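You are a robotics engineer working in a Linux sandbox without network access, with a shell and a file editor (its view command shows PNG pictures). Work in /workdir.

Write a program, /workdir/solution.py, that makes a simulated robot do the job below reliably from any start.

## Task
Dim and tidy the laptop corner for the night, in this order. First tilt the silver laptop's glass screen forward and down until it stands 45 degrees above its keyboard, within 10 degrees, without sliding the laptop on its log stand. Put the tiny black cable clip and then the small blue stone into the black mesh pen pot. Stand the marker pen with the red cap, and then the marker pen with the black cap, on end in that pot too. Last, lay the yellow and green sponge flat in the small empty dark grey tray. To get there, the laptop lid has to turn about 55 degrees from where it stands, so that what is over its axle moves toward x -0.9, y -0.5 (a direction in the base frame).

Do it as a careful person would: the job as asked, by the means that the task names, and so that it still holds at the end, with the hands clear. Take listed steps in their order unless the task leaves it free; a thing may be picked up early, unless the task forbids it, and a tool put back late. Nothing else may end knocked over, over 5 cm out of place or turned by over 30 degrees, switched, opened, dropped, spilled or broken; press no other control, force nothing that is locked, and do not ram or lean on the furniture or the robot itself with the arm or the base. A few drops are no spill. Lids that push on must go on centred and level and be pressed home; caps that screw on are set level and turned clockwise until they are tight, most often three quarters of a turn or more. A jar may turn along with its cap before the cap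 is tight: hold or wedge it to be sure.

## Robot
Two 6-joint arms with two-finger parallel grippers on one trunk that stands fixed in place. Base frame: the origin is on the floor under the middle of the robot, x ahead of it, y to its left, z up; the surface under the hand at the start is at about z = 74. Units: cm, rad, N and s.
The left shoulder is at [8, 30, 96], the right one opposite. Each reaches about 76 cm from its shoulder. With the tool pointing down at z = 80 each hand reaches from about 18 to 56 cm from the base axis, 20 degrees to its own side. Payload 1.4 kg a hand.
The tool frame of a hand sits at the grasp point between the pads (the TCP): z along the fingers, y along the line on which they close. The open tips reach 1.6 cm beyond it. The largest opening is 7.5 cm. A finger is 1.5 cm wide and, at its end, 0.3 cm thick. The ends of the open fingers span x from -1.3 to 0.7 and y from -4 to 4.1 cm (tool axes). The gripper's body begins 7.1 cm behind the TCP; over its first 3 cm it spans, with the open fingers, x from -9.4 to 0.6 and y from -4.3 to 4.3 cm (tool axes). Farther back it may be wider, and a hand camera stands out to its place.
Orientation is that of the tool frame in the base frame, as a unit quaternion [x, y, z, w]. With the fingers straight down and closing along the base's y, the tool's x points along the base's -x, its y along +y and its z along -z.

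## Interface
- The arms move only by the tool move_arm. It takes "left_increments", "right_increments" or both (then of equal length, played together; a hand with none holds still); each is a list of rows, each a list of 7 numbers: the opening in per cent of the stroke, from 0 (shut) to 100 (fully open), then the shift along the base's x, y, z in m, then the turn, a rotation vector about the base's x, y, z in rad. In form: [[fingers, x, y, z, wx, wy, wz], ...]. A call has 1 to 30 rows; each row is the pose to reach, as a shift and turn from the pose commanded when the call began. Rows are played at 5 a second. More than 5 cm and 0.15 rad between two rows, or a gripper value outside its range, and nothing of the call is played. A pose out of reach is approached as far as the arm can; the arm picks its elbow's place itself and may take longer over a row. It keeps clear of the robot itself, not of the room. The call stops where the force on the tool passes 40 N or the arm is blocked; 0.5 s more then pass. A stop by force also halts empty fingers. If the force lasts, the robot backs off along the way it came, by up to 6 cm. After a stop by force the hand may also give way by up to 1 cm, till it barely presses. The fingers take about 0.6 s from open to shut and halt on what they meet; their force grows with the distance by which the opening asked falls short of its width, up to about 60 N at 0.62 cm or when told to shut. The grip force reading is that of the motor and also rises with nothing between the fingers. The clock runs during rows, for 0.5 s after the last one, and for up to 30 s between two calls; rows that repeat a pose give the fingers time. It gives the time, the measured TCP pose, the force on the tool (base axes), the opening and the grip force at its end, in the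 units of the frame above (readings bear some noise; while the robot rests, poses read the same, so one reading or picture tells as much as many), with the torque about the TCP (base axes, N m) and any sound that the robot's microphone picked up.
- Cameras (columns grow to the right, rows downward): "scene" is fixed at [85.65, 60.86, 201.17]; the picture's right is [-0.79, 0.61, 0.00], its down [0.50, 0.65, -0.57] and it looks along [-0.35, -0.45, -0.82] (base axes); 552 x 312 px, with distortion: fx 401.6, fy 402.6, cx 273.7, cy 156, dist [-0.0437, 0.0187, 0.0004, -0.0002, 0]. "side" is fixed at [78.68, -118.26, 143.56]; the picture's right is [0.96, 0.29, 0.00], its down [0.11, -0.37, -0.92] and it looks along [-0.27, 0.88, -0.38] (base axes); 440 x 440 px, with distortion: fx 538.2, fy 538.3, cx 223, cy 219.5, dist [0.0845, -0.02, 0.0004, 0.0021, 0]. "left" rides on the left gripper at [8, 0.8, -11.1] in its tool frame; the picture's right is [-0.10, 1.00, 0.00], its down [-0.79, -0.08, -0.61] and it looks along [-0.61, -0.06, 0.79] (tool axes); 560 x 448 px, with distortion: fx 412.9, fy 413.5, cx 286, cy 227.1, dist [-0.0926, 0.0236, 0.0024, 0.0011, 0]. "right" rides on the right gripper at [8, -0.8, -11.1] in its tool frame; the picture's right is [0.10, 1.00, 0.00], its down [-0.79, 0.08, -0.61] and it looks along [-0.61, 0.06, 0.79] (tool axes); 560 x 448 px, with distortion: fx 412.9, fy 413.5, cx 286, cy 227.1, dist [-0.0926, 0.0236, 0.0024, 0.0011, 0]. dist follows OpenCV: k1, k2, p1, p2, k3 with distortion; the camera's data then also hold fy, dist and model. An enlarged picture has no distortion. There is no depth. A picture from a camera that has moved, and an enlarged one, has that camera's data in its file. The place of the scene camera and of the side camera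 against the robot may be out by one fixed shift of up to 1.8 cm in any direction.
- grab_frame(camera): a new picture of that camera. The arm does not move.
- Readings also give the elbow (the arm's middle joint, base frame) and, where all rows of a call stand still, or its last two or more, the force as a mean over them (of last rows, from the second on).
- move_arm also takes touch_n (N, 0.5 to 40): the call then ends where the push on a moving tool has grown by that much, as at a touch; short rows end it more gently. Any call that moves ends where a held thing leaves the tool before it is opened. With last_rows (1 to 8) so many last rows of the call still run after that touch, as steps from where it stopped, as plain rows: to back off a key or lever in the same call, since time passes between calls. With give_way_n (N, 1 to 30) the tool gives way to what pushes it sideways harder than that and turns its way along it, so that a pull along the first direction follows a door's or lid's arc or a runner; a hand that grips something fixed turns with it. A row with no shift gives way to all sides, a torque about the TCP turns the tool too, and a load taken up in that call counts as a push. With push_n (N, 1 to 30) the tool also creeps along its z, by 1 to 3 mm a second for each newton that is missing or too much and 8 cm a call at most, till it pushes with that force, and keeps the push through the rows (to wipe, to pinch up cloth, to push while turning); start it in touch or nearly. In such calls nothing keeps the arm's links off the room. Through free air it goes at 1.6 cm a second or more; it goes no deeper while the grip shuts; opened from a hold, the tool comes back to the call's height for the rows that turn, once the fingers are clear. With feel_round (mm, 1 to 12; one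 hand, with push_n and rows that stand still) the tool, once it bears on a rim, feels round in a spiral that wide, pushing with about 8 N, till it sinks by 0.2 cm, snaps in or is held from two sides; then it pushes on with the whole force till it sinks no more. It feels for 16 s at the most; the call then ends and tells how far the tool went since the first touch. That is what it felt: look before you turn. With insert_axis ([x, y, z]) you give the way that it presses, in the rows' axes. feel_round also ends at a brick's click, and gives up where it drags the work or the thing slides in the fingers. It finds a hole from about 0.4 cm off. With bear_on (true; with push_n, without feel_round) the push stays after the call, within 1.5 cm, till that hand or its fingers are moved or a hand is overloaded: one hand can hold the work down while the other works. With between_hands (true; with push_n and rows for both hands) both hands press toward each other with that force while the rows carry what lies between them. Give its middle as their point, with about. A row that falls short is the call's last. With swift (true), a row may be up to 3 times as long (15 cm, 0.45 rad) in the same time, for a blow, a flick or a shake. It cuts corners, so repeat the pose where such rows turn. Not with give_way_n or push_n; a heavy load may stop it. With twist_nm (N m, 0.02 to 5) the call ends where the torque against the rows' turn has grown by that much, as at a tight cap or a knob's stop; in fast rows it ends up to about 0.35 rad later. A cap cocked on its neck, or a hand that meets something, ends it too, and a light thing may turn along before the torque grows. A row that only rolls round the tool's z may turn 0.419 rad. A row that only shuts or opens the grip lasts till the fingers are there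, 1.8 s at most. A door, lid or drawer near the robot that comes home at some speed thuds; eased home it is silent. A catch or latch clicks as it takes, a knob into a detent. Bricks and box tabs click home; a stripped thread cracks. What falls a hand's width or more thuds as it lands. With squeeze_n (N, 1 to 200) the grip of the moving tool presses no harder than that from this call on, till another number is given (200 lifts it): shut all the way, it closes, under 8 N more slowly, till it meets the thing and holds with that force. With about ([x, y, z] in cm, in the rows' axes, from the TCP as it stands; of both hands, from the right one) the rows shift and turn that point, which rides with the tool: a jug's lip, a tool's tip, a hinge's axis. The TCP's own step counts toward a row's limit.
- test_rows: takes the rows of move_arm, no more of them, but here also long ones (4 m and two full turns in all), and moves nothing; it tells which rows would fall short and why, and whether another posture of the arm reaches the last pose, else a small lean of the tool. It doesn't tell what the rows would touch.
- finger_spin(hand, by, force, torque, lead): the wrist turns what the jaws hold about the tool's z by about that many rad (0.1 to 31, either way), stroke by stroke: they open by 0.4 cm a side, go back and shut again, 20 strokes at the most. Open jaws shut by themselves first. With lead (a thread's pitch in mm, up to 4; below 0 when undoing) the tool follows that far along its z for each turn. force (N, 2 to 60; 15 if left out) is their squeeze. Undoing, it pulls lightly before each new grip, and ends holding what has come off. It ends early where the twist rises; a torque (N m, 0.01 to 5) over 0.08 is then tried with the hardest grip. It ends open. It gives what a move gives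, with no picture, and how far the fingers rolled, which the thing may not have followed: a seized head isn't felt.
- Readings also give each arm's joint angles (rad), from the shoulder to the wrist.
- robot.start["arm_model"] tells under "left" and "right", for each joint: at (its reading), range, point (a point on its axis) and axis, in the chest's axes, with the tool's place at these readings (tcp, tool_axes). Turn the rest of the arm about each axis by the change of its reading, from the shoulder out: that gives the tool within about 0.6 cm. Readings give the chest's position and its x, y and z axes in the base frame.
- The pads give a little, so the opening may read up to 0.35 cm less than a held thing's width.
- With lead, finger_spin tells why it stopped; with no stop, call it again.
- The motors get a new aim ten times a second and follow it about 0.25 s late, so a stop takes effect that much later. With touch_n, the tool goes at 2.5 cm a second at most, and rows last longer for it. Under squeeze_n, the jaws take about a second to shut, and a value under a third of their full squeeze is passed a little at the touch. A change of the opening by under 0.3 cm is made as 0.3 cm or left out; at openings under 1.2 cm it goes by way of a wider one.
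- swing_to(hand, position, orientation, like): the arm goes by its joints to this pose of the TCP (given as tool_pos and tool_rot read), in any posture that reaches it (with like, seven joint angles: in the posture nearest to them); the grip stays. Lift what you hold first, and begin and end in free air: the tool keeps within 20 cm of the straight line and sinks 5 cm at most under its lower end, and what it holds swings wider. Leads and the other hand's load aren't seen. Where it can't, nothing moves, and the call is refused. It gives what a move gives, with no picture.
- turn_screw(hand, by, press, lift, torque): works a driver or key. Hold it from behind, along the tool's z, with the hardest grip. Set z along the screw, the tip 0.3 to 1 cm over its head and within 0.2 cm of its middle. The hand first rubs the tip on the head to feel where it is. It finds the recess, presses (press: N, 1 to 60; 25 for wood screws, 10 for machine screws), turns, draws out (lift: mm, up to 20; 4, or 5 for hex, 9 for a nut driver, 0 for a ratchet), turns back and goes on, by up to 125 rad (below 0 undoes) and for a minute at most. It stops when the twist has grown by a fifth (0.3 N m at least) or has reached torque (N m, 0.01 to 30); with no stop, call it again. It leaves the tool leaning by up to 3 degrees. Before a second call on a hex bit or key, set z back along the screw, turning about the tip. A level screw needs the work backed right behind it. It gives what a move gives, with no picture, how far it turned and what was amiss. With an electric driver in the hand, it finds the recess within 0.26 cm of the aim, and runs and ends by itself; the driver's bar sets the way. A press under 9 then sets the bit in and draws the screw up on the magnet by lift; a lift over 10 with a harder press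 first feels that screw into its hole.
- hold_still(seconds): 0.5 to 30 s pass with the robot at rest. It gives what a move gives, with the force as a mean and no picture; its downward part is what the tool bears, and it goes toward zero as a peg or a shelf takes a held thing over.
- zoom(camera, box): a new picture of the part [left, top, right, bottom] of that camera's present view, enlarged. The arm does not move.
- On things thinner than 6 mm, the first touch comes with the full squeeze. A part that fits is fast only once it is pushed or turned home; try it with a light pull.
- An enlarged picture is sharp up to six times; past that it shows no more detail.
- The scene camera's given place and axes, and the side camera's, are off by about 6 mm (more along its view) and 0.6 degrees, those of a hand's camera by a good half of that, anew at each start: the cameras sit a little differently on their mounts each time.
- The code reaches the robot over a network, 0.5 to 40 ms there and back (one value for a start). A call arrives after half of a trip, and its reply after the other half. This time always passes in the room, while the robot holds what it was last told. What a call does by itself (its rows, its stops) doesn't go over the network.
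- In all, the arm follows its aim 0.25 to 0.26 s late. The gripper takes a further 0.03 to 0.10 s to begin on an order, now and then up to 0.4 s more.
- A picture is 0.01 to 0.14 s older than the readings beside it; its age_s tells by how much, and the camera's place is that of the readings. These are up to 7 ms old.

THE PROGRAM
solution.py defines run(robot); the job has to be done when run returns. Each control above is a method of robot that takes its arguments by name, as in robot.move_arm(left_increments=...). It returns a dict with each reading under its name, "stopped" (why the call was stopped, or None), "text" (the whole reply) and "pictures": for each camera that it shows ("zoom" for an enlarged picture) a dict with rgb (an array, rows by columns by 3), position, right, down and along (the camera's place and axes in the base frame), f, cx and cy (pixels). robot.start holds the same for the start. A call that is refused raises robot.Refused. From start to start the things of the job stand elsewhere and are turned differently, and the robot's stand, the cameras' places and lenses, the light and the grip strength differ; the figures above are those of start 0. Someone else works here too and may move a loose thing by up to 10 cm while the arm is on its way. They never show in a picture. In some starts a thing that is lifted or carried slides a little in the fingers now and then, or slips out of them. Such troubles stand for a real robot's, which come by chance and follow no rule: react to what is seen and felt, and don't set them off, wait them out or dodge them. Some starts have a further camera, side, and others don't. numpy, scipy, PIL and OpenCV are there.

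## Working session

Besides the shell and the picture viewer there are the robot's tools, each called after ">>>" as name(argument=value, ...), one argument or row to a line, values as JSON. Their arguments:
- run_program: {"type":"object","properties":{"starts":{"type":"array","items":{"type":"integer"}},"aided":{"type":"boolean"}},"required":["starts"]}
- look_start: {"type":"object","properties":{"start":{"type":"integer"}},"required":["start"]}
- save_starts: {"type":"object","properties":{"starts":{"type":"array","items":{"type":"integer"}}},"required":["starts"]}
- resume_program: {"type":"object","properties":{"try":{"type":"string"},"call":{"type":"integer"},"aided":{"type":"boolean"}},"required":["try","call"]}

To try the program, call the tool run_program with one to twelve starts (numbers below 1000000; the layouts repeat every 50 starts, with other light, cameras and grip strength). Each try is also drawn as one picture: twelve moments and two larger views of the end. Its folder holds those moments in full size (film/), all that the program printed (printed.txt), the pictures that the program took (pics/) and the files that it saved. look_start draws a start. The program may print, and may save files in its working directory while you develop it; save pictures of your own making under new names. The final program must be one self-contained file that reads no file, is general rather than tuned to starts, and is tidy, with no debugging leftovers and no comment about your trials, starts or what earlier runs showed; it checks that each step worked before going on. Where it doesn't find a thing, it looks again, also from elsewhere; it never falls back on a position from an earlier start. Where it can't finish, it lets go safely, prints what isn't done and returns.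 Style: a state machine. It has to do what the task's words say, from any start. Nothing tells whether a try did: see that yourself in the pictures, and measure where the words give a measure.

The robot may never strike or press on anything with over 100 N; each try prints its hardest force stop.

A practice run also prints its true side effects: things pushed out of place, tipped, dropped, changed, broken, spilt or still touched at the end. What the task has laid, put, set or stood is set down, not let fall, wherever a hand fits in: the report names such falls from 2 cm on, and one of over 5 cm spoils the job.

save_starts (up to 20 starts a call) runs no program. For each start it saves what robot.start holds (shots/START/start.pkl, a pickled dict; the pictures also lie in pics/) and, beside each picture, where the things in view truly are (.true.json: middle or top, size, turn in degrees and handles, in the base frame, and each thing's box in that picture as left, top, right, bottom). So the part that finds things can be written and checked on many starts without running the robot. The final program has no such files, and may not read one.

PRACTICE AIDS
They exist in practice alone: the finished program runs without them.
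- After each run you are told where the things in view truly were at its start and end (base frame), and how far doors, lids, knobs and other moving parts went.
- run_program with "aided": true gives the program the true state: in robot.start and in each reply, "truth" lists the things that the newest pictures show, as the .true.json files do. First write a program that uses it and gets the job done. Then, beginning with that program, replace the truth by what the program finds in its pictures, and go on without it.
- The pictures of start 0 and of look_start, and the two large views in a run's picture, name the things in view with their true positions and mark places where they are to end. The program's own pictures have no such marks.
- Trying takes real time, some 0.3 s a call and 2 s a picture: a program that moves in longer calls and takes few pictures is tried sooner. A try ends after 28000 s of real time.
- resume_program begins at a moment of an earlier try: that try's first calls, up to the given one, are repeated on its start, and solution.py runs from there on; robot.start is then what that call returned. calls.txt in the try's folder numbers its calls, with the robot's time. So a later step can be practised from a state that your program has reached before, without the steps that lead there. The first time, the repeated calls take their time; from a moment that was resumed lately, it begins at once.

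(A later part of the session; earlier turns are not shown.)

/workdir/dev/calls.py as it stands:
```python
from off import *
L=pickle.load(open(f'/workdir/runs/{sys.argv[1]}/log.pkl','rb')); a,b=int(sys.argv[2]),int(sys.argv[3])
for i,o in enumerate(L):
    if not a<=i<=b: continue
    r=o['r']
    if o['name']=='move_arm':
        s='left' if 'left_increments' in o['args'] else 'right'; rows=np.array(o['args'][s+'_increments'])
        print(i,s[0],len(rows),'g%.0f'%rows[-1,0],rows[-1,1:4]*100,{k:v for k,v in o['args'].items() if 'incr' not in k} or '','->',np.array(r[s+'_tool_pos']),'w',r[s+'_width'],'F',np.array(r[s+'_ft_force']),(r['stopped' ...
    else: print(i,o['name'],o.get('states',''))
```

```bash
cd /workdir; cat src/p4_scene.py; sed -n 40,266p src/p5_plans.py
```

```text
# ------------------------------------------------------------------------------------ scene

SURE = 0.55                          # the match from which a thing counts as seen
NEARBY = np.array([1.0, 1.0, 0.1, 0.3, 1e-3])
FLOOR_STEPS = np.linalg.norm(FLOOR_SPOTS[:, None] - FLOOR_SPOTS, axis=2)
# Dropped into the pot, the stone and the clip mostly come to rest some way from its middle.
FLOOR_HABITS = -np.array([[0.8], [1.8]]) * (np.linalg.norm(FLOOR_SPOTS, axis=1) - [[1.4], [2.0]]) ** 2


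class Scene:
    """What all the pictures tell together: where the things are and how the arms err."""

    def __init__(self, arms):
        self.arms = arms
        self.views = []
        self.things = {}
        self.odds = 0 * FLOOR_HABITS     # what the pictures tell of where the stone and the clip lie in the pot ...
        self.lying = {}                  # ... and their likeliest places, from its middle
        self.standing = {}               # points along the markers in the pot, from its middle
        self.blocked = []                # spots at which a marker did not reach the pot's floor
        self.failures = []               # tool poses in which something went wrong
        self.bare = np.zeros(MAP_X.shape, bool)       # the cells of the map in which the desk has been seen
        self.clutter = np.full(MAP_X.shape, 99.0, np.float32)

    def attach(self, thing, view, sighting):
        """Counts the edges round a sighting in one picture as those of this thing."""
        view.outlines[thing] = view.outline(sighting, 3)

    def adjust(self, scales=(6, 3, 2), arms=None):
        """Fits the arms' errors, each picture's joint play and all things to all edges that these arms have seen."""
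        arms = arms or self.arms
        views = [view for view in self.views if view.outlines and view.arm in arms]
        things = list(dict.fromkeys(thing for view in views for thing in view.outlines))
        sizes = [ARM_ERRORS] * len(arms) + [6] * len(views) + [5] * len(things)
        slots = dict(zip([*arms, *views, *things], np.split(np.arange(sum(sizes)), np.cumsum(sizes))))
        stiffness = np.concatenate([np.ones(sum(sizes) - 5 * len(things))] + [t.leeway ** -2.0 for t in things])
        for scale in scales:
            strain = np.concatenate([arm.errors for arm in arms] + [view.play for view in views]
                                    + [thing.state - thing.expected for thing in things])
            matrix, pull = np.diag(stiffness), stiffness * strain
            for view in views:
                for thing, outline in view.outlines.items():
                    errors, by_state, by_camera = view.misfit(outline, thing)
                    rows = np.c_[by_camera @ view.motion, by_state]
                    slot = np.r_[slots[view.arm], slots[view], slots[thing]]
                    weighted = rows.T * weights(errors, scale)
                    matrix[np.ix_(slot, slot)] += weighted @ rows
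                    pull[slot] += weighted @ errors
            step = -np.linalg.solve(matrix, pull)
            for arm in arms:
                arm.calibrate(arm.errors + step[slots[arm]])
            for thing in things:
                thing.state += step[slots[thing]]
            for view in views:
                view.play += step[slots[view]]
            for view in self.views:
                view.camera = view.locate(np.r_[view.arm.errors, view.play])

    def survey(self, views):
        """Calibrates an arm on the plainest things in its pictures, then finds all things in them."""
        find_fingertips(views)
        self.views += views
        for kind in (SPONGE, TRAY, POT, RED_MARKER, STONE):
            finds = [(view, sighting) for view in views
                     for quality, sighting in search(kind, [view], most=2) if quality > SURE]
            groups = [[(view, other) for view, other in finds if sighting.resembles(other)] for _, sighting in finds]
            group = max(groups, key=len, default=[])
            if len(group) > 1:
                thing = group[0][1].copy()
                for view, sighting in group:
                    sighting.state[3] = thing.state[3] + wrapped(sighting.state[3] - thing.state[3], kind.period)
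                    self.attach(thing, view, sighting)
        self.adjust((200, 60, 20, 8, 4, 2, 2))
        for view in views:
            view.outlines.clear()
        self.map_clutter(views)
        for kind in DESK_KINDS:
            self.find(kind, views)
        self.adjust()
        self.map_clutter(views)

    def renew(self, kinds, views):
        """Finds these things anew, wherever they are now; returns those that the pictures do not show.
        The black marker is found before the clip, which its cap resembles."""
        sought = [kind for kind in DESK_KINDS if kind in kinds or kind is BLACK_MARKER and CLIP in kinds]
        earlier = {kind: self.things.pop(kind) for kind in sought if kind in self.things}
        self.map_clutter(views)
        near = {kind: earlier.get(kind) for kind in (POT, TRAY)}
        missing = {kind for kind in sought if self.find(kind, views, near.get(kind)) is None} & kinds
        self.things = {**earlier, **self.things}
        self.adjust()
        self.map_clutter(views)
        return missing

    def observe(self, view, wanted=None):
        """Adds a picture; returns the wanted thing as it shows it, if that is about where it was."""
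        self.views.append(view)
        sightings = {kind: self.confirm(kind, view, kind in (wanted, POT)) for kind in DESK_KINDS}
        self.adjust((4, 2))
        return sightings.get(wanted)

    def find(self, kind, views, near=None):
        """Searches these pictures for a thing, if asked only near where it was, and takes note of what it finds."""
        harmless = (kind, LID, TRAY if kind is SPONGE else None)
        others = [thing for other, thing in self.things.items() if other not in harmless]
        for quality, thing in search(kind, views):
            taken = any(other.covers(thing.state[:3], 0.3) for other in others)
            if quality > SURE and self.lies_free(thing, views) and not taken and thing.distance(near or thing) < 14:
                self.things[kind] = thing
                for view in views:
                    self.confirm(kind, view)
                return thing
        return None

    def lies_free(self, thing, views):
        """Whether there is bare desk round a thing, as there is not round a key or a knot that looks like it.
        One picture has to show all round a small thing, or it may be the corner of a larger one."""
        length, width, _ = thing.kind.size
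        close, wide = (apply(thing.pose, slab(length + 2 * gap, width + 2 * gap, width / 2 + gap, 0, 0, steps=7))
                       for gap in (1.2, 2.2))
        whole = thing.kind not in (CLIP, STONE) or max(view.shows(close) for view in views) > 0.9
        return whole and np.mean(self.from_clutter(np.r_[close, wide]) > 0) > 0.4

    def confirm(self, kind, view, follow=False):
        """The thing as this picture shows it, if it shows it where it was; to follow it, also a little way off."""
        thing = self.things.get(kind)
        if thing is None or view.sees(thing) < (0.25 if follow else 0.6):
            return None
        sighting = thing.copy()
        seen = fit(sighting, [view], NEARBY) > SURE * (0.6 if follow and kind in (*MARKERS, CLIP) else 0.9)
        if seen and (follow or sighting.distance(thing) < 1.0):
            if sighting.distance(thing) > 1.0:
                thing = self.things[kind] = sighting.copy()
            if thing.cue is None:
                self.attach(thing, view, sighting)
        if kind is POT and (seen or view.sees(thing) < 0.6):
            view.hide(apply(thing.pose, kind.points))
        return sighting if seen else None

    def look_into(self, pot, views, feet):
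        """Takes from these pictures where the pot is, how the markers with these feet stand in it and where the
        stone and the clip lie. Returns which of them show in it."""
        self.things[POT] = pot
        odds = np.array([floor_odds(view, pot) for view in views])
        self.odds += odds.sum(axis=0) * [[STONE not in self.things], [1]]
        stone, clip = self.odds + FLOOR_HABITS
        pairs = stone[:, None] + clip - 3 * ramp(FLOOR_STEPS, 2.6, 1.6)
        self.lying = dict(zip((STONE, CLIP), FLOOR_SPOTS[list(np.unravel_index(pairs.argmax(), pairs.shape)), :2]))
        plainest = (odds.mean(axis=0) + FLOOR_HABITS / 3).max(axis=1)
        print("lying", *self.lying.values(), plainest, end=" ")  # dev
        shown = {kind for kind, odds in zip((STONE, CLIP), plainest) if odds > 1.2}
        for marker, foot in feet.items():
            before = self.standing.get(marker, np.linspace(0, 2 * MARKER_END * UP, 18))
            quality, points = search_standing(marker, foot, views, pot, before)
            print("standing", marker.name[16:19], round(quality, 2), points[[0, -1]].ravel())  # dev
            if quality > 0.45:
                self.standing[marker] = points
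                shown.add(marker)
                for view in views:
                    view.hide((pot.state[:3] + points[:, None] + disc(0.6, 0, 0)).reshape(-1, 3))
        return shown

    def stir(self):
        """Allows for the things on the pot's floor having been pushed about."""
        odds = self.odds - self.odds.max(axis=1, keepdims=True)
        self.odds = (odds[:, None] - 0.3 * FLOOR_STEPS ** 2).max(axis=2)

    def align(self, view):
        """Calibrates an arm so that this picture shows the pot where the other arm has found it."""
        pot = self.things[POT].copy()
        sightings = [Thing(POT, pot.state + [0, 0, lift, 0, 0]) for lift in (0, -1.2, 1.2)]
        quality, sighting = max(((fit_rim(seed, [view], 4.0), seed) for seed in sightings), key=lambda find: find[0])
        print("align", round(quality, 2), sighting.state[:3] - pot.state[:3])  # dev
        if quality > 0.7 * SURE:
            pot.leeway = np.array([0.1, 0.1, 0.03, 1.0, 1e-3])
            self.views.append(view)
            self.attach(pot, view, sighting)
            self.adjust((100, 30, 10, 4, 2), [view.arm])
            self.views.pop()

    def find_lid(self, view):
        """The lid as this picture shows it, or None."""
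        quality, sighting = search_lid(view)
        if quality < SURE:
            return None
        self.views.append(view)
        self.attach(self.things.setdefault(LID, sighting.copy()), view, sighting)
        view.reset()
        self.adjust((100, 30, 10, 4, 2))
        return sighting

    def measure_lid(self, view):
        """The lid's angle in this picture, or None."""
        seeds = [Thing(LID, np.r_[self.things[LID].state[:4], angle]) for angle in np.arange(15, 115, 5) * DEG]
        fits = [refine(seed, [view], (14, 7, 4), np.array([0.7, 0.7, 0.7, 0.03, 0.1])) for seed in seeds]
        lid = max(fits, key=lambda fit: match(fit, [view]))
        if match(lid, [view]) < SURE:
            return None
        self.things[LID].state[4] = lid.state[4]
        return lid.state[4]

    def map_clutter(self, views):
        """Finds, for each cell, how far it is from anything that is neither bare desk nor a known thing."""
        values, shown = from_above(views, "desk", DESK)
        known = np.zeros(MAP_X.shape, np.uint8)
        for kind, thing in self.things.items():
            if kind is not LID:
                corners = apply(thing.pose, slab(*kind.size[:2], 0.5, 0, 0))[:, :2]
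                cv2.fillConvexPoly(known, hull(cells_at(corners)).astype(np.int32), 1)
        self.bare |= ((values * shown).max(axis=0) > 0.5) | (cv2.dilate(known, round_brush(7)) > 0)
        bare = cv2.morphologyEx(self.bare.astype(np.uint8), cv2.MORPH_CLOSE, round_brush(3))
        _, labels = cv2.connectedComponents(cv2.morphologyEx(bare, cv2.MORPH_OPEN, round_brush(4)))
        desk = labels == np.bincount(labels.ravel(), labels.ravel() > 0).argmax()
        front = MAP_X[0, np.argmax(desk.sum(axis=0) > 20 / CELL)]
        free = (desk | (MAP_X < front + 1)).astype(np.uint8)
        self.clutter = CELL * (cv2.distanceTransform(free, cv2.DIST_L2, 3)
                               - cv2.distanceTransform(1 - free, cv2.DIST_L2, 3))

    def from_clutter(self, points):
        """How far these points are from clutter, as seen from above; below 0 within it."""
        return sample(self.clutter, np.clip(cells_at(points), 0, np.array(MAP_X.shape[::-1]) - 1))


def find_held(view, tool, hold):
    """The hold of a marker as the other hand's camera shows it, or None. It may have turned between the fingers."""
    grip = np.array([apply(invert(hold.pose), (0, 0, 0))[0], 0, MARKER_AXIS])
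    kind = replace(hold.kind, parts=tuple(replace(part, points=part.points - grip) for part in hold.kind.parts))
    camera, view.camera = view.camera, invert(tool @ hold.pose @ shift(*grip)) @ view.camera
    leeway = np.array([0.7, 0.5, 0.7, 0.04, 0.1])
    fits = [refine(Thing(kind, (x, 0, 0, 0, pitch), "tone"), [view], (12, 7, 4), leeway)
            for x in (0, -0.9, 0.9) for pitch in np.arange(-7, 8) * 0.09]
    quality, best = max(((edge_match(marker, [view]) - np.abs(marker.state) @ (0.03, 0.03, 0.03, 0, 0.1), marker)
                         for marker in fits), key=lambda fit: fit[0])
    view.camera = camera
    print("held", round(quality, 2), best.state)  # dev
    return replace(hold, pose=hold.pose @ shift(*grip) @ best.pose @ shift(*-grip)) if quality > 0.4 else None


def resting(kind, pose):
    return Thing(kind, (*pose[:2, 3], DESK, np.arctan2(pose[1, 0], pose[0, 0]), 0))


@dataclass
class Plan:
    """A pose for the tool, how good it is and how far the fingers are open there."""
    score: float
    pose: np.ndarray
    opening: float = 0.0
    hold: Hold = None
    heading: float = 0.0             # for a marker, the way in which the hand faces
    way_in: list = None              # its foot's places, from the pot's middle, with its directions there ...
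    way_up: list = None              # ... and the same once the foot is down


def best_of(plans):
    return max(filter(None, plans), key=lambda plan: plan.score, default=None)


def outside(excess):
    """The signed distance from a box, given by how much a point exceeds it along each axis."""
    return np.linalg.norm(np.maximum(excess, 0), axis=-1) + np.minimum(excess.max(axis=-1), 0)


class Room:
    """Everything that an arm and its load have to keep clear of."""

    def __init__(self, scene, arm, hold=None, ignore=()):
        self.arm, self.scene = arm, scene
        self.load = hold.spheres() if hold else np.zeros((0, 4))
        self.pot = scene.things.get(POT)
        boxes = [(shift(0, 0, 75.5), (35, 86, 20))]           # the robot halts an arm this near to its own stand
        for kind, thing in scene.things.items():
            if kind is LID:
                level = shift(*thing.state[:3]) @ turn(z=thing.state[3])
                boxes.append((level @ shift(10.5, 0, -5.2), (24.5, LID_WIDTH + 1, 11)))
                if kind not in ignore:
                    boxes.append((thing.pose @ shift(x=LID_LENGTH / 2), (LID_LENGTH + 0.5, LID_WIDTH + 0.5, 1.4)))
            elif kind is not POT and kind not in ignore:
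                boxes.append((thing.pose @ shift(z=kind.size[2] / 2), kind.size))
        self.boxes = np.array([invert(pose)[:3] for pose, _ in boxes])
        self.halves = np.array([size for _, size in boxes]) / 2
        other = next(other for other in scene.arms if other is not arm)
        fingers = [(*apply(other.tool(), (x, y * other.width, z)), radius)
                   for x, z, radius in ((-0.5, 0, 1.8), (-2.5, -4, 3.3)) for y in (-0.5, 0.5)]
        markers = [(*point + self.pot.state[:3], MARKER_RADIUS) for point in chain(*scene.standing.values())]
        self.spheres = np.r_[other.skin(other.joints, other.width)[-25:], fingers] + [0, 0, 0, ARMS_APART]
        self.spheres = np.vstack([self.spheres, *markers])

    def distances(self, points):
        """How far each point is from the nearest thing, the desk's top aside."""
        local = np.einsum("bij,pj->pbi", self.boxes[..., :3], points) + self.boxes[..., 3]
        distances = [outside(np.abs(local) - self.halves).min(axis=1),
                     outside(np.c_[self.scene.from_clutter(points), points[:, 2] - DESK - CLUTTER_HEIGHT]),
                     (np.linalg.norm(points[:, None] - self.spheres[:, :3], axis=2) - self.spheres[:, 3]).min(axis=1)]
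        if self.pot:
            radius = np.linalg.norm(points[:, :2] - self.pot.state[:2], axis=1)
            wall = np.abs(radius - POT_RADIUS + POT_WALL / 2) - POT_WALL / 2
            distances.append(outside(np.c_[wall, points[:, 2] - DESK - POT_HEIGHT]))
        return np.min(distances, axis=0)

    def clearance(self, joints, width, landing=False):
        """The least gap round the arm and its load. On landing, load and fingertips may meet the desk."""
        skin = self.arm.skin(joints, width)
        hand = skin[:-7]
        shoulder = 5 + 2 * ramp(hand[:, 2], 108, 102)
        column = np.linalg.norm(hand[:, :2] - self.arm.base[:2], axis=1) - hand[:, 3] - shoulder
        if not landing:
            skin = np.r_[skin, np.c_[apply(self.arm.tool(joints), self.load[:, :3]), self.load[:, 3]]]
        above = skin[:, 2] - skin[:, 3] - DESK + (skin[:, 3] < 1.3) * (AMPLE if landing else 0)
        return min((self.distances(skin[:, :3]) - skin[:, 3]).min(), above.min(), column.min())

    def gap(self, poses, width, landing=False):
        """The least clearance in these poses, up to what is ample; below 0 if one is out of reach."""
        gap = AMPLE
        for pose in poses:
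            joints = self.arm.solve(pose)
            if joints is None or gap < 0:
                return -99.0
            limit = np.minimum(joints - JOINT_LOW, JOINT_HIGH - joints).min()
            gap = min(gap, 30 * limit, max(0.35, 25 * (joints[2] - STRETCHED)), self.clearance(joints, width, landing))
        return gap

    def raised(self, joints, height, width):
        """The readings at which the hand has risen by up to a height, drawing back where that keeps it clearer."""
        arm, best = self.arm, (-np.inf, joints)
        for share, back in product((1, 0.5), (0, 4, 8)):
            option = arm.solve(shift(*(height * share * UP - back * toward(joints[0]))) @ arm.tool(joints))
            if option is not None and option[2] > STRETCHED + 0.1:
                gaps = np.minimum([self.clearance(step, width) for step in np.linspace(joints, option, 6)[1:]], AMPLE)
                best = max(best, (gaps.min() + gaps.mean() + 2 * share - 0.1 * back, option), key=lambda rise: rise[0])
        return best[1]

    def route(self, goal, width):
        """A joint path to the goal that keeps clear of everything."""
        arm = self.arm

        def margin(path):
            steps = [arm.joints] + arm.subdivide(arm.joints, path, 2.5)
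            gaps = np.array([self.clearance(joints, width) for joints in steps])
            count = np.arange(len(steps))
            needed = np.minimum(np.minimum(gaps[0] + 0.5 * count, gaps[-1] + 0.5 * count[::-1]), AMPLE + 1)
            return (gaps - needed).min() + 0.4

        hubs = [arm.solve(placed(pointing(0, tilt), arm.base + (x, 0, 4))) for x, tilt in ((28, 0.3), (32, 0.9))]
        paths = chain([[goal]], ([self.raised(arm.joints, height, width), *hub, self.raised(goal, height, width), goal]
                                 for hub in ([], hubs[:1], hubs[1:]) for height in (4, 9, 15)))
        best = (-np.inf, None)
        for path in paths:
            best = max(best, (margin(path), path), key=lambda option: option[0])
            if best[0] >= 0:
                break
        if best[0] < -2.0:
            raise Cornered("there is no clear way")
        return best[1]

    def distrust(self, pose):
        """What a pose loses by being like those that have failed."""
        steps = [difference(pose, failed) for failed in self.scene.failures]
        return sum(2 * np.exp(-np.linalg.norm(step[:3]) / 2 - np.linalg.norm(step[3:]) / 0.3) for step in steps)

    def bearing(self, point):
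        return np.arctan2(*(point[:2] - self.arm.base[:2])[::-1])


def share_in_view(arm, pose, hidden, points):
    """The share of these points that the camera would show in a pose of the tool."""
    return np.mean(sample(hidden, project(arm.lens, pose @ arm.camera_mount(), points), outside=1) == 0)


def viewpoints(room, thing, width, load=(), like=None):
    """Poses from which the hand's camera sees a thing well, the best first; if possible, turned like a given one."""
    arm, corners = room.arm, apply(thing.pose, thing.kind.points)
    hidden, mount, middle = hand_mask(arm, width, load), arm.camera_mount(), corners.mean(axis=0)
    marks = np.r_[corners, (corners + np.roll(corners, 4, axis=0)) / 2]
    turns = [(pointing(room.bearing(middle) + turned, tilt), 2 + abs(turned))
             for turned in (0, -0.5, 0.5, -1.0, 1.0) for tilt in (-0.15, 0.05, 0.25, 0.45)]
    plans = []
    for (pose, cost), distance, pixel in product(turns + ([] if like is None else [(like, 0)]), (23, 28, 34, 41),
                                                 ((286, 100), (286, 135), (130, 120), (440, 120))):
        ray = np.linalg.solve(arm.lens, (*pixel, 1))
        pose = placed(pose, middle, apply(mount, distance * ray / np.linalg.norm(ray)))
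        shown = share_in_view(arm, pose, hidden, marks)
        if shown < 0.6 or room.gap([pose], width) < AMPLE:
            continue
        sight = np.linspace(middle, apply(pose, mount[:3, 3]), 12)[1:7]
        blocked = thing.kind is not POT and room.distances(sight + [0, 0, 1.5]).min() < 1.5
        plans.append(Plan(20 * shown - 0.1 * distance - cost - abs(pixel[0] - 286) / 200 - 5 * blocked, pose))
    poses = []
    for plan in sorted(plans, key=lambda plan: -plan.score):
        if all(np.linalg.norm((plan.pose @ mount - pose @ mount)[:2, 3]) > 11 for pose in poses):
            poses.append(plan.pose)
    return poses


def watchpoints(room, tool, hold):
    """Poses from which a hand's camera sees, from the side, the other hand hold a marker over the pot."""
    arm, pot = room.arm, room.pot
    marker = np.linspace(*apply(tool, hold.ends()), 6)
    points = np.r_[pot.state[:3] + ring(5, 8, POT_HEIGHT), pot.state[:3] + ring(4, 4), marker]
    hidden, mount = hand_mask(arm, STROKE), arm.camera_mount()
    middle, plans = pot.state[:3] + (POT_HEIGHT + 2) * UP, []
    for heading, tilt, distance, row in product(
            np.arange(-1.6, -0.1, 0.2), (0.2, 0.35, 0.5, 0.65, 0.8), (27, 32, 38, 45, 53), (150, 190)):
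        ray = np.linalg.solve(arm.lens, (286, row, 1))
        pose = placed(pointing(heading, tilt), middle, apply(mount, distance * ray / np.linalg.norm(ray)))
        shown = share_in_view(arm, pose, hidden, points)
        gap = room.gap([pose, shift(z=3) @ pose, shift(y=-2) @ pose], STROKE) if shown > 0.85 else 0
        if gap < 1.2:
            continue
        eye = apply(pose, mount[:3, 3])
        lines = np.linspace(points[:-1], eye, 16)[4:]
        blocked = np.mean((room.distances(lines.reshape(-1, 3)) < 1).reshape(len(lines), -1).any(axis=0))
        sight = (middle - eye) / distance
        sideways = abs(sight @ tool[:3, 1]) / np.linalg.norm(sight[:2])
        score = 10 * (shown - blocked) + 5 * sideways + 2 * gap - 0.07 * distance - 4 * abs(sight[2] + 0.6)
        plans.append(Plan(score, pose))
    return [plan.pose for plan in sorted(plans, key=lambda plan: -plan.score)]


def pinch(spot, heading, tilt, lean, tip_height, opening):
    """The pose whose fingers close on a spot, with their lowest corner this high above the desk."""
    pose = turn(z=heading) @ turn(x=lean) @ pointing(0, tilt)
    tips = DESK + tip_height + FINGER_EDGE * abs(np.sin(tilt)) + opening / 2 * abs(np.sin(lean))
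    return placed(pose, spot, (0, 0, TIP - (spot[2] - tips) / -pose[2, 2]))


def grasps(room, thing):
    """The ways to take a thing from the desk."""
    kind, yaw = thing.kind, thing.state[3]
    if kind in MARKERS:
        ways = [((end * (MARKER_END - 1.9), 0, MARKER_AXIS), yaw + (end < 0) * np.pi, -end, 0.2 * (end < 0))
                for end in (1, -1)]
        ways += [((0, 0, MARKER_AXIS), yaw + turned, 0, 0) for turned in (0, np.pi)]
        tip_height, openings = 0.1, (4.6, 3.5)
    elif kind is SPONGE:
        ways = [((x, 0, 2.3), yaw + turned, 0, 0.3 * abs(x)) for x in (0, -2, 2) for turned in (0, np.pi)]
        tip_height, openings = 1.6, (STROKE,)
    elif kind is STONE:
        ways = [((0, 0, 1.2), yaw + turned, 0, 0.8 * abs(np.sin(turned))) for turned in np.arange(12) * np.pi / 6]
        tip_height, openings = 0.3, (5.6, 4.8)
    else:
        ways = [((0, 0, 0.7), yaw + turned, 0, 0.5 * abs(np.sin(turned))) for turned in np.arange(4) * np.pi / 2]
        tip_height, openings = 0.15, (4.6, 3.8)
    tilts, leans = (-0.42, -0.28, -0.14, 0, 0.14, 0.28, 0.42, 0.6), (0,) if kind is SPONGE else (0, -0.2, 0.2)
    plans = []
    for (spot, heading, foot, cost), tilt, lean, opening in product(ways, tilts, leans, openings):
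        pose = pinch(apply(thing.pose, spot), heading, tilt, lean, thing.state[2] - DESK + tip_height, opening)
        gap = room.gap([pose, shift(z=HOVER) @ pose], opening, landing=True)
        if gap > 0:
```

```bash
cd /workdir; sed -n 330,453p src/p5_plans.py; cd dev; cat off.py | head -40; cat t80.py t86.py; python3 calls.py 050_start206 100 152 | cut -c1-170 | head -40
```

```text
def ways_up(scene, spot, bearing):
    """The ways, with their scores, on which a marker's foot slides inward from a spot and its head goes toward
    the rim, where it comes to rest. The first marker sweeps the middle of the floor clear on its way. One that
    does not lean straight outward may roll along the rim."""
    for inward, turned in product((0.42, 0.65, 0.8), (0, 0.6, -0.6, 1.2, -1.2, 2.0, -2.0, np.pi)):
        foot, rest = spot * [inward, inward, 1], apply(turn(z=turned), spot * [0.82, 0.82, 0]) + POT_HEIGHT * UP
        swept, lean = foot if scene.standing else spot * [0.12, 0.12, 1], rest - foot
        way = [(swept + 0.4 * UP, lean), (foot + 0.4 * UP, lean), (foot, lean)]
        crowded = -min(floor_room(scene, foot[None])[0] + 0.3, 0) if scene.standing else -0.3 * rest @ toward(bearing)
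        yield beside_marker(scene, way) - 0.8 * np.linalg.norm(lean[:2]) - 4 * inward - 1.5 * abs(turned) - crowded, way


def standing_pose(hold, heading, foot, lean):
    """The pose that holds a marker with its foot at a place and its head in a direction from there."""
    ends = hold.ends()
    axis = (ends[1] - ends[0]) / (2 * MARKER_END)
    pose = pointing(heading, np.arctan2(-axis[0], -axis[2]))
    return placed(turn(*np.cross(pose[:3, :3] @ axis, lean / np.linalg.norm(lean))) @ pose, foot, ends[0])


def plan_standing(scene, room, hold):
    """The way on which a marker goes to a free spot of the pot's floor and is set upright there."""
    middle, opening = room.pot.state[:3], hold.width + 1.6
    bearing = room.bearing(middle)

    def first_clear(ways, heading, steps):
        for score, way in ways:
            poses = (standing_pose(hold, heading, middle + way[step][0], way[step][1]) for step in steps)
            gap = room.gap(poses, opening, landing=True)
            if gap > 0.25:
                return score + 2 * min(gap, 1.0), way
        return -np.inf, None

    options = []
    for spot, score in landings(scene, bearing):
        inward, upward = (sorted(ways, key=lambda way: -way[0])[:10]
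                          for ways in (ways_in(scene, spot), ways_up(scene, spot, bearing)))
        options += [(score - 0.5 * abs(turned), inward, upward, bearing + turned)
                    for turned in (0, -0.35, 0.35, -0.7, 0.7)]
    best = None
    for score, inward, upward, heading in sorted(options, key=lambda o: -(o[0] + o[1][0][0] + o[2][0][0]))[:60]:
        if best and best.score > score + inward[0][0] + upward[0][0] + 3.2:
            break
        up_score, way_up = first_clear(upward, heading, (-1, 0))
        in_score, way_in = first_clear(inward if way_up else (), heading, (-1, 0, -5, -3))
        if way_in:
            pose = standing_pose(hold, heading, middle + way_in[-1][0], way_in[-1][1])
            score += in_score + up_score - room.distrust(pose)
            best = best_of((best, Plan(score, pose, opening, None, heading, way_in, way_up)))
    return best


def plan_laying(room, hold, tray):
    """The pose that lays the sponge in the tray. Where the arm must lean to reach it, the near edge lands first."""
    near = np.sign(apply(invert(tray.pose), room.arm.base)[1])
    edge = near * SPONGE.size[1] / 2
    plans = []
    for turned, lean, along in product((0, np.pi), (0, 0.1, 0.2, 0.3, 0.4), (0, -0.7, 0.7)):
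        rest = shift(along, edge - 0.6 * near * lean, TRAY_FLOOR) @ turn(x=-near * lean) @ shift(y=-edge)
        pose = tray.pose @ rest @ turn(z=turned) @ invert(hold.pose)
        gap = room.gap([pose, shift(z=HOVER) @ pose], STROKE, landing=True)
        if gap > 0.3:
            plans.append(Plan(min(gap, 1.5) - 6 * lean - 0.7 * abs(along) - room.distrust(pose), pose, STROKE))
    return best_of(plans)


def plan_placing(scene, arm, hold):
    """The pose that takes a held thing to where it belongs, or None."""
    if hold.kind is SPONGE:
        return plan_laying(Room(scene, arm, hold, (SPONGE, TRAY)), hold, scene.things[TRAY])
    room = Room(scene, arm, hold, (hold.kind,))
    if hold.kind in MARKERS:
        return plan_standing(scene, room, hold) if hold.foot else None
    return plan_lowering(room, hold)


def plan_grasp(scene, arm, thing):
    """The best way to take a thing, and whether the thing can then be placed without taking it anew."""
    in_tray = scene.things[TRAY].covers(thing.state[:3], 0)
    options = grasps(Room(scene, arm, ignore=(thing.kind, TRAY if in_tray else None)), thing)
    if thing.kind in (CLIP, STONE) or not options:
        return next(iter(options), None), True
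    firsts = {}
    for option in options:
        firsts.setdefault(tuple(np.round(option.hold.pose[[0, 0, 2], [3, 0, 0]] * [0.5, 1, 10])), option)
    pairs = ((option, plan_placing(scene, arm, option.hold)) for option in firsts.values())
    placeable = (replace(option, score=option.score + placing.score) for option, placing in pairs if placing)
    direct = best_of(islice(placeable, 5))
    return (direct, True) if direct else (options[0], False)


def plan_setting_down(room, hold, count=12):
    """Poses that put a held thing back on a bare part of the desk, lying as it lay before."""
    plans = []
    for x, y, yaw in product(np.arange(29, 48, 3), np.arange(-45, -10, 3), np.arange(8) * np.pi / 4):
        rest = shift(x, y, DESK + 0.1) @ turn(z=yaw)
        pose = rest @ invert(hold.pose)
        spheres = hold.spheres()
        free = (room.distances(apply(pose, spheres[:, :3])) - spheres[:, 3]).min()
        if free > 1.5:
            plans.append(Plan(min(free, 4.0) - 0.05 * np.hypot(x - 36, y + 28), pose, hold.width + 1.6))
    plans.sort(key=lambda plan: -plan.score)
    reachable = (plan for plan in plans if room.gap([plan.pose, shift(z=HOVER) @ plan.pose], plan.opening, True) > 1)
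    return list(islice(reachable, count))


def plan_tilting(room, lid, angle):
    """Poses in which a finger's straight edge hooks over the lid's top edge and draws it to an angle. The
    steeper the fingers, the better they hook; the nearer the lid's middle, the less they turn the laptop."""
    options = product((0, -5, -8), (0, -0.15, -0.3, -0.45), np.linspace(0.6, 1.3, 8))
    for along, turned, tilt in sorted(options, key=lambda o: 0.004 * o[0] ** 2 + o[1] ** 2 + max(o[2], 3 * o[2] - 2.2)):
        poses = []
        for share in np.linspace(0, 1, 14):
            now = (lid.state[4] + 3 * DEG) * (1 - share) + angle * share
            edge = apply(thing_pose(np.r_[lid.state[:4], now]), (LID_LENGTH, along, 0.3))
            pose = pointing(lid.state[3] + np.pi + turned, tilt * (1 - share) + 0.8 * share)
            poses.append(placed(pose, edge, HOOK))
        poses = [shift(z=4.5) @ poses[0], *poses, shift(z=5) @ poses[-1]]
        if room.gap(poses, 0) >= AMPLE:
            return poses
    return None
import sys,pickle,time,json; sys.path[:0]=['/workdir','/workdir/dev']
from main import *
import main
from e2 import things
np.set_printoptions(precision=2,suppress=True,linewidth=170)
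class R: pass
NAMES={CLIP:'cable clip',STONE:'blue stone',RED_MARKER:'marker pen',BLACK_MARKER:'marker pen',SPONGE:'sponge',TRAY:'parts tray',POT:'pen pot'}
def true_things(truth):
    T=things(truth); o={}
    for K in DESK_KINDS:
        tt=[t for t in T if t[0]==NAMES[K]]
        if tt: t=tt[-1] if K is BLACK_MARKER else tt[0]; o[K]=Thing(K,(*t[1],DESK,t[2],0))
    for t in truth:
        if t['name']=='laptop lid': o[LID]=Thing(LID,(*t['pivot'],np.radians(210),np.radians(t['now'])))
    return o
def load(d):
    L=pickle.load(open(f'/workdir/runs/{d}/log.pkl','rb')); rb=R(); rb.start=L[0]['r']; return L,{s:Arm(rb,s) for s in('right','left')}
def views(L,arms):
    for o in L[1:]:
        if o['name']=='move_arm':
            for a in arms.values(): a.read(o['r'])
        if o['name']=='grab_frame' and o['args']['camera'] in arms:
            s=o['args']['camera']; yield View(arms[s],o['r']['pictures'][s])
def draw(v,ths,label=''):
    im=np.clip(v.rgb[:,:,::-1]*1.3,0,255).astype(np.uint8); im[v.hidden>0]//=2
    for t in ths:
        for p in [x.points for x in t.kind.parts]: cv2.polylines(im,[(hull(v.project(apply(t.pose,p)))*16).astype(np.int32)],True,(0,255,255),1,cv2.LINE_AA,4)
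    cv2.putText(im,label,(5,440),0,.8,(0,255,255)); return im
def sheet(ims,n=4,f=.75,name='a'):
    ims=[cv2.resize(i,None,fx=f,fy=f,interpolation=cv2.INTER_AREA) for i in ims]; ims+=[ims[0]*0]*(-len(ims)%n)
    cv2.imwrite(f'/workdir/view/{name}.png',np.vstack([np.hstack(ims[i:i+n]) for i in range(0,len(ims),n)]))
def crop(v,t,half,size=280,reach=4,gain=1.6):
    u=v.project(t.state[:3]+[0,0,t.kind.size[2]/2]); h=half*413/np.linalg.norm(t.state[:3]-v.camera[:3,3]); k=size/2/h
    M=np.array([[k,0,size/2-k*u[0]],[0,k,size/2-k*u[1]]]); im=np.clip(v.rgb[:,:,::-1]*gain,0,255).astype(np.uint8); im[v.hidden>0]//=2
    im=cv2.warpAffine(im,M,(size,size),flags=cv2.INTER_CUBIC); f=lambda p:p@M[:,:2].T+M[:,2]
    for p in [x.points for x in t.kind.parts]: cv2.polylines(im,[(hull(f(v.project(apply(t.pose,p))))*16).astype(np.int32)],True,(0,255,255),1,cv2.LINE_AA,4)
    for p in f(v.outline(t,reach).pixels): cv2.circle(im,tuple(p.round().astype(int).tolist()),2,(0,0,255),-1)
    c=v.colours(t); cv2.putText(im,f'{match(t,[v]):.2f} c{c.mean() if len(c) else 0:.2f}',(3,14),0,.5,(255,0,255)); return im
def calibrated(d,n=8):
    """views calibrated on the true things"""
from off import *
run=sys.argv[1]; a,b=int(sys.argv[2]),int(sys.argv[3])
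G=Log(run); ims=[]
for i in G.frames():
    if a<=i<=b:
        v=G.view(i); ims.append(raw(v,f'{i} {G.state(i)}',1.4))
        for t in G.truth(i):
            if t['name'] in sys.argv[4:]: print(i,{k:t[k] for k in t if k not in('box',)})
sheet(ims,3,.75)
from off import *
import zlib,snap
def job(run,call,k=0):
    first,data=pickle.load(open(f'/workdir/runs/{run}/snaps.pkl','rb'))[int(call)][k]
    return first,snap.loads(zlib.decompress(data),R())
if __name__=='__main__':
    Sn=pickle.load(open(f'/workdir/runs/036_start12/snaps.pkl','rb'))
    for c,l in Sn.items():
        for k,(n,_) in enumerate(l):
            if n=='tilt_lid':
                _,D=job('036_start12',c,k); S=D['scene']; L=D['left']; lid=S.things[LID]; room=Room(S,L,None,(LID,)); print(c,lid.state,L.errors[:6],L.base_shift)
                for along,turned in product((0,-5),(0,-.15,-.3)):
                    o=[]
                    for tilt in np.arange(.8,1.45,.1):
                        now=lid.state[4]+3*DEG; edge=apply(thing_pose(np.r_[lid.state[:4],now]),(LID_LENGTH,along,.3)); p=placed(pointing(lid.state[3]+np.pi+turned,tilt),edge,HOOK)
                        j=L.solve(shift(z=4.5)@p); o.append((round(room.gap([shift(z=4.5)@p,p],0),1), None if j is None else j[2:4].round(2).tolist()))
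                    print(along,turned,[(float(a),b) for a,b in o])
    S,A=D['scene'],D['right']
    print([A.solve(stance(*v)) for v in((50,-30,96,.3,.35),(46,-16,97,.9,.35))])
100 grab_frame 
101 r 24 g100 [ -0.18 -18.24  -1.75]  -> [ 31.78 -44.44  97.97] w 7.5 F [-2.4  1.2 -1.4]  
102 grab_frame 
103 r 14 g100 [ 8.06 16.23 -1.54]  -> [ 39.97 -28.45  96.26] w 7.5 F [ 2.8 -0.3  2.1]  
104 grab_frame 
105 r 10 g100 [-16.36  -2.21   0.76]  -> [ 23.71 -30.45  97.24] w 7.5 F [ 2.9  1.3 -0.2]  
106 grab_frame 
107 r 12 g100 [-1.34 20.66  0.39]  -> [ 22.21 -10.02  97.52] w 7.5 F [-2.2 -3.5 -2.1]  
108 grab_frame 
109 r 18 g100 [ 18.15 -14.42   2.45]  -> [ 40.18 -24.29 100.12] w 7.5 F [-3.8  0.7 -1.5]  
110 grab_frame 
111 r 22 g100 [  5.49 -18.39  -4.14]  -> [ 45.92 -42.46  96.21] w 7.5 F [-3.5  1.3 -1.1]  
112 grab_frame 
113 r 13 g100 [ 3.73 12.5   0.27]  -> [ 49.54 -30.41  95.59] w 7.5 F [4.2 0.4 0.6]  
114 grab_frame 
115 r 11 g100 [-3.57 14.07  1.52]  -> [ 46.25 -16.31  96.9 ] w 7.5 F [ 1.6  0.1 -2.6]  
116 grab_frame 
117 r 10 g100 [-14.11   8.01  -1.1 ]  -> [32.14 -8.02 96.2 ] w 7.5 F [3.8 3.  1.7]  
118 grab_frame 
119 r 12 g100 [ -6.11 -12.48  -2.37]  -> [ 25.92 -20.37  94.11] w 7.5 F [2.7 1.8 0.6]  
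120 grab_frame 
121 r 17 g100 [  2.02 -24.38   0.34]  -> [ 27.8  -44.61  94.65] w 7.5 F [-3.3  2.9 -0.4]  
122 grab_frame ['recover', 'search']
123 r 14 g100 [ 3.66 18.23  5.53]  -> [ 31.4  -26.73  99.91] w 7.5 F [2.8 0.4 1.1]  
124 grab_frame 
125 r 9 g100 [-1.42  4.55 -0.21]  -> [ 29.99 -22.34  99.71] w 7.5 F [-2.7 -1.1 -2.2]  
126 grab_frame 
127 r 22 g100 [  1.85 -22.58  -1.57]  -> [ 31.8  -44.47  98.32] w 7.5 F [-2.4  1.4 -1.1]  
128 grab_frame 
129 r 12 g100 [-8.29 14.23 -1.33]  -> [ 23.9  -30.69  96.84] w 7.5 F [ 2.2 -1.1  1.5]  
130 grab_frame 
131 r 14 g100 [  1.62 -12.07  -2.3 ]  -> [ 25.32 -42.54  94.94] w 7.5 F [1.  1.4 0.6]  
132 grab_frame 
133 r 16 g100 [14.96 14.26  1.53]  -> [ 39.74 -28.38  96.15] w 7.5 F [-3.1 -1.4 -1.2]  
134 grab_frame 
135 r 17 g100 [0.06 4.15 3.73]  -> [ 40.26 -24.28  99.94] w 7.5 F [-3.2 -0.3 -2.8]  
136 grab_frame 
137 r 18 g100 [-18.24  13.85  -1.93]  -> [ 22.11 -10.28  97.87] w 7.5 F [3.  2.1 1. ]  
138 grab_frame 
139 r 21 g100 [ 23.99 -32.73  -2.42]  -> [ 45.7  -43.11  95.87] w 7.5 F [-3.   1.8 -1.5]  
```

```bash
cd /workdir/dev; sed -n 40,80p off.py; python3 calls.py 050_start206 84 100 | cut -c1-200; python3 t80.py 050_start206 94 112 "marker pen" | tail -4 | cut -c1-400
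```

```text
    """views calibrated on the true things"""
    L,arms=load(d); T=true_things(L[0]['r']['truth']); S=Scene(list(arms.values())); g=views(L,arms); V=[next(g) for _ in range(n)]
    S.survey(V)
    for t in T.values(): t.leeway=np.array([.05,.05,.03,.01,1e-3])
    for it in range(3):
        for v in V:
            v.outlines={}; v.reset()
            for K in DESK_KINDS:
                s=refine(T[K].copy(),[v],(10,6,4),NEARBY)
                if match(s,[v])>.45: v.outlines[T[K]]=v.outline(s,3)
        S.adjust()
    return S,T,V

def shot_truth(st):
    import glob
    best=[]
    for f in sorted(glob.glob(f'/workdir/shots/{st}/pics/*.true.json')):
        for t in json.load(open(f))['things']:
            key=(t['name'],str(t.get('centre',t.get('top'))))
            if key not in [k for k,_ in best]: best.append((key,t))
    sc=json.load(open(f'/workdir/shots/{st}/pics/000_scene.true.json'))['things']
    keys=[(t['name'],str(t.get('centre',t.get('top')))) for t in sc]
    return sc+[t for k,t in best if k not in keys]
KINDS={k.name:k for k in (*DESK_KINDS,LID)}
class Log:
    def __init__(s,d):
        s.L=pickle.load(open(f'/workdir/runs/{d}/log.pkl','rb')); s.rb=R(); s.rb.start=s.L[0]['r']
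        if 'origin' in s.L[0]: s.rb.start=pickle.load(open(f'/workdir/runs/{d}/start.pkl','rb')); s.base=s.L[0]['origin'][1]
    def frames(s): return [i for i,o in enumerate(s.L) if 'ctx' in o]
    def state(s,i): return [n for o in s.L[:i] for n in o.get('states',[])][-1] if i else ''
    def hold(s,i):
        h=s.L[i]['ctx']['hold']; return h and Hold(KINDS[h[0]],*h[1:])
    def things(s,i): return {KINDS[k]:Thing(KINDS[k],v) for k,v in s.L[i]['ctx']['things'].items()}
    def truth(s,i): return s.L[i]['r'].get('truth',[])
    def view(s,i,load=True):
        c=s.L[i]['ctx']; a=Arm(s.rb,c['side']); a.mount,a.mount_leeway=c['mount'],c['leeway']; a.calibrate(c['errors'])
        a.read([o for o in s.L[:i] if 'right_width' in o['r']][-1]['r']); h=s.hold(i)
        return View(a,s.L[i]['r']['pictures'][c['side']],h.parts() if h and load and c['side']=='right' else ())
def raw(v,label='',gain=1.3,gamma=1):
    im=np.clip(255*(v.rgb[:,:,::-1]/255)**gamma*gain,0,255).astype(np.uint8); cv2.putText(im,label,(5,440),0,.8,(0,255,255)); return im
84 r 22 g61 [ -4.37 -17.7   -6.34]  -> [ 41.7  -31.52  84.13] w 4.56 F [-1.3  1.6  1.4]  
85 grab_frame 
86 r 6 g61 [ 0.49 -5.32 -2.47]  -> [ 41.84 -36.65  81.47] w 4.56 F [-3.2  2.9  0. ]  
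87 grab_frame ['grasp']
88 r 6 g61 [-0.72  0.29 -2.27] {'touch_n': 18.0} -> [ 41.51 -36.59  79.44] w 4.56 F [0.1 0.6 2.4]  
89 r 6 g61 [ 0.06  0.14 -1.83] {'touch_n': 18.0} -> [ 41.61 -36.53  77.54] w 4.56 F [0.1 0.1 2.4]  
90 r 6 g61 [ 0.01 -0.01 -2.09] {'touch_n': 18.0} -> [ 41.67 -36.61  75.57] w 4.56 F [0.2 0.4 1.5]  
91 r 4 g0 [0. 0. 0.] {'squeeze_n': 25} -> [ 41.53 -36.63  75.38] w 1.95 F [-1.2  0.5  2.5]  
92 r 10 g0 [0.57 0.06 7.1 ]  -> [ 41.57 -36.26  81.46] w 1.95 F [-0.4 -0.3 -2. ]  ['aim']
93 r 25 g0 [12.11 10.02  8.89]  -> [ 48.89 -31.34  86.55] w 0.01 F [0.2 0.  0.1] stopped in row 14 (right hand): the held thing left the tool; the commanded pose is now th ['recover']
94 r 4 g0 [0. 0. 0.] {'squeeze_n': 25} -> [ 48.89 -31.34  86.55] w 0.01 F [ 0.9 -0.7 -0.1]  ['search']
95 r 14 g100 [-19.35   8.93  13.46]  -> [ 29.99 -22.26  99.92] w 7.5 F [3.6 0.4 1.2]  
96 grab_frame 
97 r 23 g100 [ -4.15 -20.44  -4.92]  -> [ 25.36 -42.93  95.24] w 7.5 F [ 2.6 -1.1  1.6]  
98 grab_frame 
99 r 26 g100 [ 6.66 16.53  4.61]  -> [ 31.9  -26.25  99.76] w 7.5 F [-2.1 -1.3 -1.4]  
100 grab_frame 
110 {'name': 'marker pen', 'centre': [50.1, -29.7, 76.3], 'size': [13.5, 2.0, 1.8], 'yaw': -51.0, 'tilt': 144, 'foot_top_z': [74.0, 78.5]}
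110 {'name': 'marker pen', 'centre': [46.0, -15.0, 74.9], 'size': [13.5, 2.0, 1.8], 'yaw': -90.0, 'tilt': 0, 'foot_top_z': [74.0, 75.8]}
112 {'name': 'marker pen', 'centre': [50.1, -29.7, 76.3], 'size': [13.5, 2.0, 1.8], 'yaw': -51.0, 'tilt': 144, 'foot_top_z': [74.0, 78.5]}
112 {'name': 'marker pen', 'centre': [46.0, -15.0, 74.9], 'size': [13.5, 2.0, 1.8], 'yaw': -90.0, 'tilt': 0, 'foot_top_z': [74.0, 75.8]}
```

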